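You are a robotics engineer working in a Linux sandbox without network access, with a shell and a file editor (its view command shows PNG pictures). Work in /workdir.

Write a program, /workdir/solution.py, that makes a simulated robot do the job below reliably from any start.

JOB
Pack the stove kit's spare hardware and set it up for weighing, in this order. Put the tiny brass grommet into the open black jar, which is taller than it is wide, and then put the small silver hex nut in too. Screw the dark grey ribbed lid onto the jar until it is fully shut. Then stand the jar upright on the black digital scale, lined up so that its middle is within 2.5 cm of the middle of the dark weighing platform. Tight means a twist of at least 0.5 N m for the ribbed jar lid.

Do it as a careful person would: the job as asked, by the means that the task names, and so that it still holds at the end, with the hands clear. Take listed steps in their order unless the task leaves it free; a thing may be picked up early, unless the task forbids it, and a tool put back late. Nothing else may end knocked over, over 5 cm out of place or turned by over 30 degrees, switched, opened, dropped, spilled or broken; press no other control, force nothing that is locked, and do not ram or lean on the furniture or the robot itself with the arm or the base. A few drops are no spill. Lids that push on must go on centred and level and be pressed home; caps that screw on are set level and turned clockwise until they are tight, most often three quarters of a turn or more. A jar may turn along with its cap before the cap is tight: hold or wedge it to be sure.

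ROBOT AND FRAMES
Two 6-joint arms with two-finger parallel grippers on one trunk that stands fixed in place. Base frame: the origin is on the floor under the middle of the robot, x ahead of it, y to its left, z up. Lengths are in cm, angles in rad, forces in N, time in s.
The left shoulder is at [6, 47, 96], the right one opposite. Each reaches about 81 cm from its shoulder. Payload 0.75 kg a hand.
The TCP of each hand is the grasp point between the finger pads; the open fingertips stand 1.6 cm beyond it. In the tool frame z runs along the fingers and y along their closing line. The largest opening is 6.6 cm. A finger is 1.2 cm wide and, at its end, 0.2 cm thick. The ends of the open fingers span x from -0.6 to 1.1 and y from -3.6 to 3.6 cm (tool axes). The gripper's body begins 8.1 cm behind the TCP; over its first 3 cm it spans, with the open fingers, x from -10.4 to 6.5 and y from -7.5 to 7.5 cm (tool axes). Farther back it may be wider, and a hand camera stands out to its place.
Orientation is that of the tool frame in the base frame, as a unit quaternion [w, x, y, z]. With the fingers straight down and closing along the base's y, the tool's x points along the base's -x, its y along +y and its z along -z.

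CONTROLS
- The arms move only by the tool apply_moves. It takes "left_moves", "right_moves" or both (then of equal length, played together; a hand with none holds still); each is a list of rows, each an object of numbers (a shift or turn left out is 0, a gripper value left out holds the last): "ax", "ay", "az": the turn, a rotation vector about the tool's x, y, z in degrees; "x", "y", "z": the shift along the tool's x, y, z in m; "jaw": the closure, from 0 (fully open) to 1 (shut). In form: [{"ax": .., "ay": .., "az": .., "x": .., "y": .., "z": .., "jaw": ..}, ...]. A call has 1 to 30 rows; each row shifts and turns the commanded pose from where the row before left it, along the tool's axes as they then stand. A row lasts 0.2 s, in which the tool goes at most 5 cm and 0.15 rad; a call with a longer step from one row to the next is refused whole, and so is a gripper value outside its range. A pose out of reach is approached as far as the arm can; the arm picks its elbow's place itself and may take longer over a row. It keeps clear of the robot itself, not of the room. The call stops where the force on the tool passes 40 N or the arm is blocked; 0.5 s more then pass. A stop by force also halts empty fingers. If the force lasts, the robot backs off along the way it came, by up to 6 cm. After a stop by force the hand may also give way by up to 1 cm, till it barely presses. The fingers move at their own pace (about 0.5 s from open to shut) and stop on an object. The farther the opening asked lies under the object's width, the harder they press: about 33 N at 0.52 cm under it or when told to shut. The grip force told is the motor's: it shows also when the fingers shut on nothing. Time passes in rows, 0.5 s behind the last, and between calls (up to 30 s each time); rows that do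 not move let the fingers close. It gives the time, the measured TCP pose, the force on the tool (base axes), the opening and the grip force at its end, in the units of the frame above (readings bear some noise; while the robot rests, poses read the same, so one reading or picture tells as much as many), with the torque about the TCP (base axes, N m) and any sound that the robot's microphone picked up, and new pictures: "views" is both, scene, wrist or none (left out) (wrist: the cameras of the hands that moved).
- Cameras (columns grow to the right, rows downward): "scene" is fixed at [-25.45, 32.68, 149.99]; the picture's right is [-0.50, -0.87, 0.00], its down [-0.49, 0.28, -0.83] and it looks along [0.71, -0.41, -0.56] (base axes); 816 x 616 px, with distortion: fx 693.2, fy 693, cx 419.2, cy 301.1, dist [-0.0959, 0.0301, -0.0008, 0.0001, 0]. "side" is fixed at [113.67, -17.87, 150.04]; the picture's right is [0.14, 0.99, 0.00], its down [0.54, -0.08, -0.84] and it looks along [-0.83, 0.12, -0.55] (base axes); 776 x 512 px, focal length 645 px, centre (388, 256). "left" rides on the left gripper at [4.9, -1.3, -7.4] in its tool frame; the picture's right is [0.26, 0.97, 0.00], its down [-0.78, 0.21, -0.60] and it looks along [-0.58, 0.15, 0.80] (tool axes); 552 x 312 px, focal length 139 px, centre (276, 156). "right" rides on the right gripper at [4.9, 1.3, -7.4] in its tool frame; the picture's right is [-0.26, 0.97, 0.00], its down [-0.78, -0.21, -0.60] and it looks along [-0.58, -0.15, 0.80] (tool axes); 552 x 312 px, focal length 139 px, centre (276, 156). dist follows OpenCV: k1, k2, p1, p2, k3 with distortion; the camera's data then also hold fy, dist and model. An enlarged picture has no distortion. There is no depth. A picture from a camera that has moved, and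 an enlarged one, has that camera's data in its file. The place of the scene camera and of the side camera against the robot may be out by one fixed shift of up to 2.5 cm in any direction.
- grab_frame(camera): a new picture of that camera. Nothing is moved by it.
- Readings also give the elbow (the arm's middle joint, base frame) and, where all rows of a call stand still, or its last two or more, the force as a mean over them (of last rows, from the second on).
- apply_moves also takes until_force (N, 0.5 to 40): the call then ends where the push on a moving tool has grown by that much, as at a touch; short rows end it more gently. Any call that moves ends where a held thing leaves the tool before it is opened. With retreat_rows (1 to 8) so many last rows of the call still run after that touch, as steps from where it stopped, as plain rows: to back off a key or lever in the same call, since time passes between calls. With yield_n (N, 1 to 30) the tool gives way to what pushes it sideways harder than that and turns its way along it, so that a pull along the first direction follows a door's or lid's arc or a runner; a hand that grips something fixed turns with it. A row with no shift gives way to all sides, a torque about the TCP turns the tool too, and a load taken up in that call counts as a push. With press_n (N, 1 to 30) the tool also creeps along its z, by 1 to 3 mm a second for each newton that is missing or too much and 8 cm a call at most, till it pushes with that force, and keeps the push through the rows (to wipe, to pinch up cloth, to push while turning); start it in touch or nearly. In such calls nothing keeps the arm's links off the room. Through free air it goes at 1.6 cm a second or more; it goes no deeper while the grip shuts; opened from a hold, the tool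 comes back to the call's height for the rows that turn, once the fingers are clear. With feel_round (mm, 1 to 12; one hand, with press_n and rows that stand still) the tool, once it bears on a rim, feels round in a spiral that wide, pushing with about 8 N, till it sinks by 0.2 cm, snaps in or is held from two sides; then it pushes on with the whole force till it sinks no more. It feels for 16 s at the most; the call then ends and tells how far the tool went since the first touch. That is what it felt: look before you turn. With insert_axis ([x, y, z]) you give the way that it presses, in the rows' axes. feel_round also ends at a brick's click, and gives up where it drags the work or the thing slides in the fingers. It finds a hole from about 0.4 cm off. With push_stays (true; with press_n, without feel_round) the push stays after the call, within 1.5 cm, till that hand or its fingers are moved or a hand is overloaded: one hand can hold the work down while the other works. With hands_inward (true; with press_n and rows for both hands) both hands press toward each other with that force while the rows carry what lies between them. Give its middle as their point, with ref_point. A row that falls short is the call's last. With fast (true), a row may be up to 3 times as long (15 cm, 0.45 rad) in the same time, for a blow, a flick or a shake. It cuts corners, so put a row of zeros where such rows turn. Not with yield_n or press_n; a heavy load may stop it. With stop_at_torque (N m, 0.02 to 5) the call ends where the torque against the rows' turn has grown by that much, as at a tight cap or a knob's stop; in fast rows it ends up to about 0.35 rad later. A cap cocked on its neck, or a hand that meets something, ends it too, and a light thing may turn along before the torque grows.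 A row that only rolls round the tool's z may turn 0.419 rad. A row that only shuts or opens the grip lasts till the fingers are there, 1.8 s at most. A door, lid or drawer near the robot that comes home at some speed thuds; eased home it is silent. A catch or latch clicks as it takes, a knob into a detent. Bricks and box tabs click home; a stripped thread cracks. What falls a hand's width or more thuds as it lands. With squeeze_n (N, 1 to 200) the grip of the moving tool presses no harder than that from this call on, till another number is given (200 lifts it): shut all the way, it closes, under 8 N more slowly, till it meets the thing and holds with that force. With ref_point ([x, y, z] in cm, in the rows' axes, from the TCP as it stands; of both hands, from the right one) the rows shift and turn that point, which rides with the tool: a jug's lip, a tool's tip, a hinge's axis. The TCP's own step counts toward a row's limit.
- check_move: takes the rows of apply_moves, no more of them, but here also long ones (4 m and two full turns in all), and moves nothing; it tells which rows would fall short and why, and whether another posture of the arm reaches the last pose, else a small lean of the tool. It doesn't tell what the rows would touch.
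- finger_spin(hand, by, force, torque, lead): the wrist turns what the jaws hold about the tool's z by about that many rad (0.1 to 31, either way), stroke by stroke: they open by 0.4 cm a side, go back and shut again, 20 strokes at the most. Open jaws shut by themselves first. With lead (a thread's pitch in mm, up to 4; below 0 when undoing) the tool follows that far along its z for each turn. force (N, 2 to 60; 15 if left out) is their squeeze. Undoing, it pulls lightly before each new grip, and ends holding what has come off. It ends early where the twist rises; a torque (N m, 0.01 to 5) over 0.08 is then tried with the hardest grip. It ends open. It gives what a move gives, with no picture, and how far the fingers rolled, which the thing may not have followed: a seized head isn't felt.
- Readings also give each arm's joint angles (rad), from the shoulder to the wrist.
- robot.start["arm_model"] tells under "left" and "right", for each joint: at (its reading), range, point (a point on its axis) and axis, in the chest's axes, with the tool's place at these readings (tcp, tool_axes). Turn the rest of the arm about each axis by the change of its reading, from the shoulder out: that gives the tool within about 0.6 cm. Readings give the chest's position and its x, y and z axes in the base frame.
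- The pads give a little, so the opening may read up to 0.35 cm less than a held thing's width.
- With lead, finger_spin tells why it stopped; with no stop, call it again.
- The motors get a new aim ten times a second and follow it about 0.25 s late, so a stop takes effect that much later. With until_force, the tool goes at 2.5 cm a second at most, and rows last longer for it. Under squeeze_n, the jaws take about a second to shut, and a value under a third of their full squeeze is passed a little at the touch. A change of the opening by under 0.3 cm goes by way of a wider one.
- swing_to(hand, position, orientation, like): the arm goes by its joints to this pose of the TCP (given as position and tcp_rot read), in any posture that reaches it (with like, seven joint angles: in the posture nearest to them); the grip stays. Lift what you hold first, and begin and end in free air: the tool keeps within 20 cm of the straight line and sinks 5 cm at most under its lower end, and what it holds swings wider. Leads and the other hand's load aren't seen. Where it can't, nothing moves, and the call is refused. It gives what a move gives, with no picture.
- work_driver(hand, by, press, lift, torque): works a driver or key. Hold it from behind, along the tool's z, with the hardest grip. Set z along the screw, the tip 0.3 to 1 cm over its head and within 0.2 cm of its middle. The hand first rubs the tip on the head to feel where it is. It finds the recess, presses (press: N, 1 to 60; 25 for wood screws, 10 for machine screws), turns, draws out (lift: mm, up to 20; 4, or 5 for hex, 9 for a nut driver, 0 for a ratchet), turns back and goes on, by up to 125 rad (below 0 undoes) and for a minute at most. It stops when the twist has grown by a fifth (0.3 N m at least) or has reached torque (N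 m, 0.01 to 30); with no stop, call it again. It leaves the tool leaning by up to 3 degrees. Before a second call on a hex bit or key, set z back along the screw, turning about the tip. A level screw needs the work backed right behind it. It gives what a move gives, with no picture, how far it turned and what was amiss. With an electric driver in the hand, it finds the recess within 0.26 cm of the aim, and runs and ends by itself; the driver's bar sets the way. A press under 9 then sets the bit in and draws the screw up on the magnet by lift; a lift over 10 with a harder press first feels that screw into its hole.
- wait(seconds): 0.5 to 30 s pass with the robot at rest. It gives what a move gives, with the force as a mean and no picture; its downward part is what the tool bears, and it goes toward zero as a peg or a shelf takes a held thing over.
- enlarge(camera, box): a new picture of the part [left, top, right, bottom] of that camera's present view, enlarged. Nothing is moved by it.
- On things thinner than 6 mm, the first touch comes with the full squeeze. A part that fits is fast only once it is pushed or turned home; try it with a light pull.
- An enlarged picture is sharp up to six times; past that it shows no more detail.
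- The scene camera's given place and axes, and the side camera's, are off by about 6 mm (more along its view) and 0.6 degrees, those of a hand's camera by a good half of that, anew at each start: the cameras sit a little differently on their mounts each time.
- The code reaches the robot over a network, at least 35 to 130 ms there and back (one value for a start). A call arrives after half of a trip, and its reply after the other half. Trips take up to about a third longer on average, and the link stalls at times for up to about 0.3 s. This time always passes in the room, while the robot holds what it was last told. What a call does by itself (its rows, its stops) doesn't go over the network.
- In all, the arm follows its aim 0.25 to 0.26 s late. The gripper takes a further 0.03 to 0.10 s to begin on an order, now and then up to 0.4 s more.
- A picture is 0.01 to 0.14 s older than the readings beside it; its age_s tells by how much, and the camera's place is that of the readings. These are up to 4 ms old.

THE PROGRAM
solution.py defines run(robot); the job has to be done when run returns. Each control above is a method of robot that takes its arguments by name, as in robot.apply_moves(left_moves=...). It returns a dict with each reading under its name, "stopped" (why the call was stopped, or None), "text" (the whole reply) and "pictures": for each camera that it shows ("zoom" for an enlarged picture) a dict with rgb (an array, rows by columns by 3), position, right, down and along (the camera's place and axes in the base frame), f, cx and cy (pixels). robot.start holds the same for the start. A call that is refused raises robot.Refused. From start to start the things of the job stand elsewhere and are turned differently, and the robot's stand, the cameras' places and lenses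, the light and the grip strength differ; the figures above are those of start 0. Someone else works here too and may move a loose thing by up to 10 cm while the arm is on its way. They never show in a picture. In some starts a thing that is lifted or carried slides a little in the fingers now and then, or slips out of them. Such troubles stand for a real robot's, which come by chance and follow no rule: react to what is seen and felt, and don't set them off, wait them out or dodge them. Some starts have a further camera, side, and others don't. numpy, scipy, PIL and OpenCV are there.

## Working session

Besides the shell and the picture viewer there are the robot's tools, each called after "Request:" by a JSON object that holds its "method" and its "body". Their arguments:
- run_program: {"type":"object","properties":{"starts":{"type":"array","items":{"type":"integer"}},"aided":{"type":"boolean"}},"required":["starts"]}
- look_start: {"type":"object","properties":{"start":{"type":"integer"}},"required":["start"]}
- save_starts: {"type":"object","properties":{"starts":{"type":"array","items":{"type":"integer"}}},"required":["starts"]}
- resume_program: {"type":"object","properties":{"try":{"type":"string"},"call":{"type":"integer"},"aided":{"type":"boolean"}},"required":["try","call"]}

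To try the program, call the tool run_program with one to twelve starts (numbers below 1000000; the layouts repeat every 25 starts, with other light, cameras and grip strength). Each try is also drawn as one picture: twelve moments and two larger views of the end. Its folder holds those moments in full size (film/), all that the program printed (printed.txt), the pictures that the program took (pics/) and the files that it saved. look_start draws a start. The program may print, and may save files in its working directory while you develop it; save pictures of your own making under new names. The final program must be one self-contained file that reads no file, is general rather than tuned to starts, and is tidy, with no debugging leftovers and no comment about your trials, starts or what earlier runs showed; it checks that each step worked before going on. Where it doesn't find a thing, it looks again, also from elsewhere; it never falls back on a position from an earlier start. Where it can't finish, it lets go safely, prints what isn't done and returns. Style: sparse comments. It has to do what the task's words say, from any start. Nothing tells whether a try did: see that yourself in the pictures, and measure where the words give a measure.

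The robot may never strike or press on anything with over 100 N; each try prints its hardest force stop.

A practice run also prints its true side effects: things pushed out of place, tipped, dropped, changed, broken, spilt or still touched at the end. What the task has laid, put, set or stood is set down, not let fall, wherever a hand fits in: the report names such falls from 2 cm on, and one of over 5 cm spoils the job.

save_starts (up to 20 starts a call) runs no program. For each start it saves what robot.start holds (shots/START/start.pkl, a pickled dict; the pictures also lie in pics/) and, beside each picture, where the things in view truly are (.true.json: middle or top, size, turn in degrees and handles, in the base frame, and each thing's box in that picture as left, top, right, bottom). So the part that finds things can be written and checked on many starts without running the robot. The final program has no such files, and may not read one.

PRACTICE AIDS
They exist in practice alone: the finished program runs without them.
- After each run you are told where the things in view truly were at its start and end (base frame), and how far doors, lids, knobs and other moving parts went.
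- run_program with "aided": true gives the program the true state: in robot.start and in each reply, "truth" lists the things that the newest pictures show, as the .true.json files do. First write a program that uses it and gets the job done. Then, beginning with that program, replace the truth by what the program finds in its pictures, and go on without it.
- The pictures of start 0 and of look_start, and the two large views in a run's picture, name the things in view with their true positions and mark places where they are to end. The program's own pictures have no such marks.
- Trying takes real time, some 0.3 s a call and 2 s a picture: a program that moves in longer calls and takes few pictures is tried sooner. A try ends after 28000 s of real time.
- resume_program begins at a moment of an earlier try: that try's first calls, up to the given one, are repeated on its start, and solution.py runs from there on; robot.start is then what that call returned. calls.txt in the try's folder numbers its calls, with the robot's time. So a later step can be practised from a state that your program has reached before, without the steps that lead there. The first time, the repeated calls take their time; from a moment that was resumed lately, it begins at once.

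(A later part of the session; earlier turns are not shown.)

```bash
cd /workdir && cat src/f_run.py
```

```text
class Job(Hands):
    """The steps of the job."""

    # Heights over the bench of the lid's lower edge as it rests on the thread, and of the turning fingertips.
    SEAT, TURNING = 6.4, 7.1
    # Twists in N m beyond the wrist's friction: the one aimed at, and the one that will do if the jar slips first.
    TIGHT, TIGHT_ENOUGH = 0.7, 0.6

    def __init__(self, robot):
        super().__init__(robot)
        self.grommet, self.nut, self.lid, self.jar, self.closed = the_things()
        self.scale, self.turned, self.holder = Scale(), 0.0, None

    def survey(self):
        self.calibrate()
        self.loose = [self.grommet, self.nut, self.lid, self.jar]
        for thing in self.loose:
            thing.p = thing.candidates(self.shots, self.bench)[0][0]
        if not self.scale.find(self.shots, self.bench):
            raise Trouble("the scale wasn't found")

    def over_jar(self, arm, distance, roll=0.0):
        """Measures the jar with the camera looking into its mouth, the fingertips beside it."""
        def plan():
            for tilt in np.arange(0, 0.6, 0.03):
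                R = facing(arm.bearing(self.jar.p) + roll, tilt, arm.bearing(self.jar.p))
                p = self.jar.p + self.jar.height * UP - R @ [4.6, 0, distance]
                if arm.stretch(p, R) <= self.REACH:
                    break
            return p, R

        self.hover(arm, self.jar, plan)

    def into_jar(self, arm):
        """Takes a held part down into the jar's mouth, as far as the fingers fit, and lets it go there."""
        jar, part = self.jar, arm.load.thing
        self.over_jar(arm, 5)
        self.check_load(arm)
        p, R = self.grip_pose(jar.p, self.lean_for(arm, jar.p, jar.height + 0.8), jar.height + 0.8)
        arm.move(self.in_reach(arm, p + 1.5 * UP, R), (p, R), pace=2)
        arm.settle(0.1)
        self.confirm(arm, jar)
        self.check_load(arm)
        arm.move((p + (3.7 - 0.9 * arm.opening) * R[:, 2], R), pace=0.7, free=False)
        if arm.miss()[0][2] < -0.8:
            raise Trouble("the fingers didn't get into the jar")
        self.confirm(arm, jar)
        self.let_go(arm, arm.opening + 0.45)
        arm.send([{}] * 3)
        if arm.jaws(0.3, 5) > 0.55:
            raise Trouble(f"the {part.name} is still between the fingers")
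        arm.move(self.in_reach(arm, p - 1.5 * R[:, 2], R), pace=1, free=False)

    def is_in_jar(self, arm, part):
        """Tells whether a part shows in the jar, or was let go in its mouth and isn't on the bench."""
        jar = self.jar
        self.over_jar(arm, 8)
        if part.shows_in(self.close_up(self.shot(arm), jar.cloud + jar.p, 1.8), jar):
            return True
        return gap(part.p, jar.p) < 2.2 and not (self.search(part) if part.tumbled else self.spot(arm, part))

    def put_in(self, part):
        jar = self.jar
        # A part that has slipped close to the jar may be in it already.
        if gap(part.p, jar.p) > 5.5 or not self.is_in_jar(self.nearest(jar.p), part):
            self.bring(jar, lambda p: max(self.nearest(p).distance(p) - 57, 5.5 - gap(p, part.p)))
            arm = min(self.arms, key=lambda arm: max(3 * (arm.distance(jar.p) - 57), min(arm.distance(part.p) - 63, 0)))
            self.bring(part, lambda p: arm.distance(p) - 63)
            self.pick(arm, part)
            self.into_jar(arm)
            if not self.is_in_jar(arm, part):
                raise Trouble(f"the {part.name} isn't in the jar")
        self.loose.remove(part)

    def off_both_hands(self, p):
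        """How far a place is from where one hand can turn the lid while the other holds the jar."""
        near, far = sorted(arm.distance(p) for arm in self.arms)
        return max(near - 53, far - 72.2)

    def lid_is_level(self, arm, yaw):
        """Measures the lid on the jar from above, with bare bench behind it, and notes its place."""
        jar, R = self.closed, facing(np.sign(yaw) * np.pi / 2)
        arm.move(*(self.in_reach(arm, *self.grip_pose(jar.p, axes, 10.3, 0)) for axes in (arm.goal[1], R)), pace=1.5)
        shot = self.close_up(self.shot(arm), jar.cloud + jar.p, 1.5)
        p, share = jar.measure(shot, jar.p)
        if share > 0.5:
            jar.p = p
        top, face = jar.p + jar.height * UP, rings((2.78, 0))
        values, share = shot.trace(lambda v: [top + v[:3] + face @ rot([v[3], v[4], 0]).T], (1, 0, -1),
                                   [0.5, 0.5, 0.3, 0.15, 0.15], 0.4, shot.fingers())
        if share < 0.6 or np.hypot(*values[3:]) > 0.08:
            return False
        jar.p = jar.p + np.r_[values[:2], 0]
        return True

    def lower_lid(self, arm):
        """Brings the held lid level over the jar and down onto its thread; tells whether it got there."""
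        jar, load = self.jar, arm.load
        self.over_jar(arm, 6, swing_and_yaw(load.axes.T)[1])
        self.check_load(arm)
        if self.off_both_hands(jar.p) > 1:
            raise Trouble("the jar has been moved away")
        shot = self.shot(arm)
        if not load.remeasure(self.close_up(shot, load.cloud(shot), 1.3)):
            raise Trouble("the lid isn't seen between the fingers")
        p, R = load.pose(jar.p + (jar.height + 0.4) * UP)
        arm.move(self.in_reach(arm, p + 3 * UP, R), self.in_reach(arm, p + UP, R), pace=1.5)
        arm.settle(0.2, 2)
        arm.move((p, R), pace=0.5)
        arm.settle(0.06)
        return abs(self.lower(arm, jar.p + self.SEAT * UP, 1.0)) < 0.6

    def set_lid(self):
        lid, jar = self.lid, self.jar
        self.bring(jar, self.off_both_hands)
        arm = self.nearest(jar.p)
        self.bring(lid, lambda p: arm.distance(p) - 62)
        self.pick(arm, lid)
        origin = lid.p
        for _ in range(4):
            if self.lower_lid(arm):
                self.let_go(arm, OPEN)
                self.closed.p = jar.p
                if self.lid_is_level(arm, arm.bearing(jar.p)):
                    self.loose = [self.closed]
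                    return
                print("Trouble: the lid doesn't sit level.")
                lid.p = self.closed.p + self.SEAT * UP
                try:
                    self.take(arm, lid, *self.poise(arm, lid, facing(arm.bearing(jar.p))))
                    arm.load.origin = origin
                finally:
                    lid.p = jar.p
        raise Trouble("the lid doesn't go onto the jar")

    def holding_pose(self, holder, place, back, height, tilt=1.265):
        R = facing(holder.bearing(place), tilt)
        return place - R @ TIP - back * heading(holder.bearing(place)) + height * UP, R

    def hold_jar(self, holder):
        """Takes the jar from the side, low enough to leave the lid free."""
        place = self.closed.p
        start = self.holding_pose(holder, place, 12, 16, 1.53)
        holder.jaws(OPEN)
        self.holder = holder, holder.aim
        holder.swing(holder.solve(*start, np.array([holder.bearing(place) * holder.axes[0, 2], 0.1, 2.2, 0, -0.7, 0])))
        holder.move(self.holding_pose(holder, place, 6.5, 6), pace=2.5)
        holder.settle(0.2, 3)
        shot = self.close_up(self.shot(holder), self.closed.cloud + place, 1.4)
        shift, share = shot.trace(lambda v: [self.closed.cloud + place + v], self.jar.mix, [0.4] * 3, 0.9, shot.fingers())
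        if share < 0.3:
            raise Trouble("the holding hand doesn't see the jar")
        place = place + shift
        holder.move(self.holding_pose(holder, place, 3.5, 4.55), pace=1.5)
        holder.settle(0.15, 4)
        holder.move(self.holding_pose(holder, place, -0.65, 4.55), pace=1.2, free=False)
        holder.settle(0.2, 2)
        if not self.closed.grip.width[0] < holder.jaws(0) < self.closed.grip.width[1]:
            raise Trouble("the jar isn't held")

    def leave_jar(self):
        """Takes the turning hand and then the holding hand off the jar."""
        holder, parked = self.holder
        self.other(holder).jaws(OPEN)
        self.rise(self.other(holder))
        holder.jaws(OPEN)
        if np.abs(holder.joints - parked).max() > 0.2:
            p, R = holder.goal
            if p[2] < self.bench + 12:
                holder.move((p - 5.5 * heading(holder.bearing(p)) + UP, R), pace=1.5, free=False)
                holder.move(self.holding_pose(holder, np.r_[p[:2], self.bench], 10, 16, 1.53), pace=2.5)
            holder.swing(parked)
        self.holder = None

    def recover(self):
        if self.holder:
            self.leave_jar()
        super().recover()

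    def turn_lid(self, arm, yaw):
        """Turns the lid clockwise in short strokes, which keep clear of the holding fingers, till it is tight."""
        own = arm.bearing(self.closed.p)
        yaw = own + np.clip(wrap(yaw - own), -2.25, 2.7)

        def pose(angle, lift):
            return self.grip_pose(self.closed.p, facing(yaw + angle), self.TURNING + lift, 0)

        way_in, drag = [pose(0.15, 1.5)], None
        for _ in range(14):
            arm.move(*way_in, pose(0.15, 0), pace=1.2)
            arm.settle(0.15, 3)
            if not self.lid.grip.width[0] < arm.jaws(0) < self.lid.grip.width[1]:
                raise Trouble("the lid wasn't gripped for turning")
            twists = []
            for angle in np.linspace(0, -0.65, 5):
                arm.move(pose(angle, -0.3), pace=1, free=False)
                twists.append(arm.read("moment")[2] - (drag or 0))
                self.turned += 0.16
                slipping = len(twists) > 1 and 0.35 < twists[-2] > twists[-1] - 0.05
                if twists[-1] > self.TIGHT or slipping:
                    if max(twists) < self.TIGHT_ENOUGH:
                        raise Trouble("the jar slips in the holding hand")
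                    return
            drag = np.clip(np.median(twists), 0, 0.2) if drag is None else drag
            arm.jaws(6.3)
            way_in = [pose(-0.65, 0.55), pose(0.15, 0.55)]
        raise Trouble("the lid turns without getting tight")

    def tighten(self):
        jar = self.closed
        arm = self.nearest(jar.p)
        self.hover(arm, jar, lambda: self.grip_pose(jar.p, facing(arm.bearing(jar.p)), 11, 0))
        self.bring(jar, self.off_both_hands)
        arm = self.nearest(jar.p)
        holder = self.other(arm)
        yaw = holder.bearing(jar.p)
        self.travel(arm, *self.in_reach(arm, *self.grip_pose(jar.p, facing(yaw), 10.3, 0)))
        self.hold_jar(holder)
        if not self.lid_is_level(arm, yaw):
            raise Trouble("the lid isn't level on the held jar")
        self.turn_lid(arm, yaw)
        self.leave_jar()
        if not self.lid_is_level(arm, yaw) or self.turned < 2:
            raise Trouble("the lid has jammed askew")

    def look_at_scale(self):
        """Finds the scale anew; gives the place where the jar stands on it, or None."""
        scale = self.scale
        arm = self.nearest(scale.p)
        for back, height in ((11, 15), (17, 21)):
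            R = facing(arm.bearing(scale.p), 0.3)
            self.travel(arm, *self.in_reach(arm, scale.p - back * heading(arm.bearing(scale.p)) + height * UP, R))
            shot = self.shot(arm)
            if scale.find([shot], self.bench):
                return scale.place_of(shot, self.closed)
        shots = []
        for arm in self.arms:
            for view in self.VIEWS[1:4]:
                self.view(arm, *view)
                shots.append(self.shot(arm))
        if not scale.find(shots, self.bench):
            raise Lost("the scale wasn't found")
        raise Trouble("the scale isn't where it was")

    def onto_scale(self, standing):
        """Takes the jar from the bench, or from where it is standing on the scale, to the platform's middle."""
        jar, scale = self.closed, self.scale
        arm = self.nearest(scale.p)

        def orient():
            R = self.lean_for(arm, scale.p, jar.grip.height + jar.leeway - 1)
            if R is None:
                raise Trouble("the scale is out of reach")
            return rot(UP * (arm.bearing(jar.p) - arm.bearing(scale.p))) @ R

        if standing is None:
            self.bring(jar, lambda p: arm.distance(p) - max(arm.distance(scale.p), 60))
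            self.pick(arm, jar, orient)
            self.carry(arm, np.r_[(scale.p - 16 * heading(scale.yaw))[:2], self.bench])
        else:
            jar.p = standing
            self.travel(arm, *self.in_reach(arm, *self.grip_pose(jar.p, orient(), jar.height + 2)))
            self.take(arm, jar, *self.poise(arm, jar, orient()))
        self.carry(arm, scale.p)
        shot = self.shot(arm)
        if not scale.is_clear(shot, arm.load.cloud(shot)):
            raise Trouble("the platform isn't under the jar")
        self.set_down(arm, scale.p)

    def weigh(self):
        for _ in range(4):
            standing = self.look_at_scale()
            if standing is not None and gap(standing, self.scale.p) < 1.5:
                return
            self.onto_scale(standing)
        raise Trouble("the jar doesn't stay in the platform's middle")

    def stand_clear(self):
        for arm in self.arms:
            self.park(arm)


def attempt(job, step):
    """Tries a step several times, and makes the hands safe after each failure."""
    for _ in range(8):
        try:
            step()
            return True
        except FAILURES as trouble:
            print(f"Trouble: {trouble}.")
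            for _ in range(3):
                try:
                    job.recover()
                    break
                except FAILURES as further:
                    print(f"Trouble: {further}.")
            if isinstance(trouble, Lost):
                break
    return False


def run(robot):
    job = Job(robot)
    steps = [("looking over the bench", job.survey),
             ("putting the grommet into the jar", lambda: job.put_in(job.grommet)),
             ("putting the nut into the jar", lambda: job.put_in(job.nut)),
             ("setting the lid on", job.set_lid),
             ("screwing the lid tight", job.tighten),
             ("standing the jar on the scale", job.weigh)]
    while steps and attempt(job, steps[0][1]):
        steps.pop(0)
    attempt(job, job.stand_clear)
    print("Not done: " + "; ".join(name for name, _ in steps) + "." if steps else "The job is done.")
```

```bash
cd /workdir && ls -ld --time-style=full-iso runs/*028* | head -14; d=$(ls -d runs/*028* | head -1); ls $d; for d in runs/*028*/; do echo "== $d"; cat $d/printed.txt; done
```

```text
drwxr-xr-x 4 agent agent 4096 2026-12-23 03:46:11.543925338 +0000 runs/028_start240
drwxr-xr-x 4 agent agent 4096 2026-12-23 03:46:42.747926478 +0000 runs/028_start241
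drwxr-xr-x 4 agent agent 4096 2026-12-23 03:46:24.903925826 +0000 runs/028_start242
drwxr-xr-x 4 agent agent 4096 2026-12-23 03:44:44.339922150 +0000 runs/028_start243
drwxr-xr-x 4 agent agent 4096 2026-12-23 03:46:03.899925058 +0000 runs/028_start244
drwxr-xr-x 4 agent agent 4096 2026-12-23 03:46:39.507926360 +0000 runs/028_start245
drwxr-xr-x 4 agent agent 4096 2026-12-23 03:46:49.439926723 +0000 runs/028_start246
drwxr-xr-x 4 agent agent 4096 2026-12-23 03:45:37.131924080 +0000 runs/028_start247
drwxr-xr-x 4 agent agent 4096 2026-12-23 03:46:39.459926358 +0000 runs/028_start248
drwxr-xr-x 4 agent agent 4096 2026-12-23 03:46:53.343926865 +0000 runs/028_start249
drwxr-xr-x 4 agent agent 4096 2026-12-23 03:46:07.187925178 +0000 runs/028_start252
drwxr-xr-x 4 agent agent 4096 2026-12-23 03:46:39.527926360 +0000 runs/028_start253
calls.txt
film
film.png
pics
printed.txt
solution.py
== runs/028_start240/
The job is done.
== runs/028_start241/
The job is done.
== runs/028_start242/
The job is done.
== runs/028_start243/
The job is done.
== runs/028_start244/
The job is done.
== runs/028_start245/
The job is done.
== runs/028_start246/
Trouble: the jar slips in the holding hand.
The job is done.
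== runs/028_start247/
The job is done.
== runs/028_start248/
The job is done.
== runs/028_start249/
The job is done.
== runs/028_start252/
Trouble: the nut isn't under the hand.
Trouble: the jar slips in the holding hand.
The job is done.
== runs/028_start253/
Trouble: the jar slips in the holding hand.
The job is done.
```

```bash
cd /workdir && for d in runs/028_*/; do cmp $d/solution.py solution.py && echo -n "same "; done
```

```text
same same same same same same same same same same same same 
```

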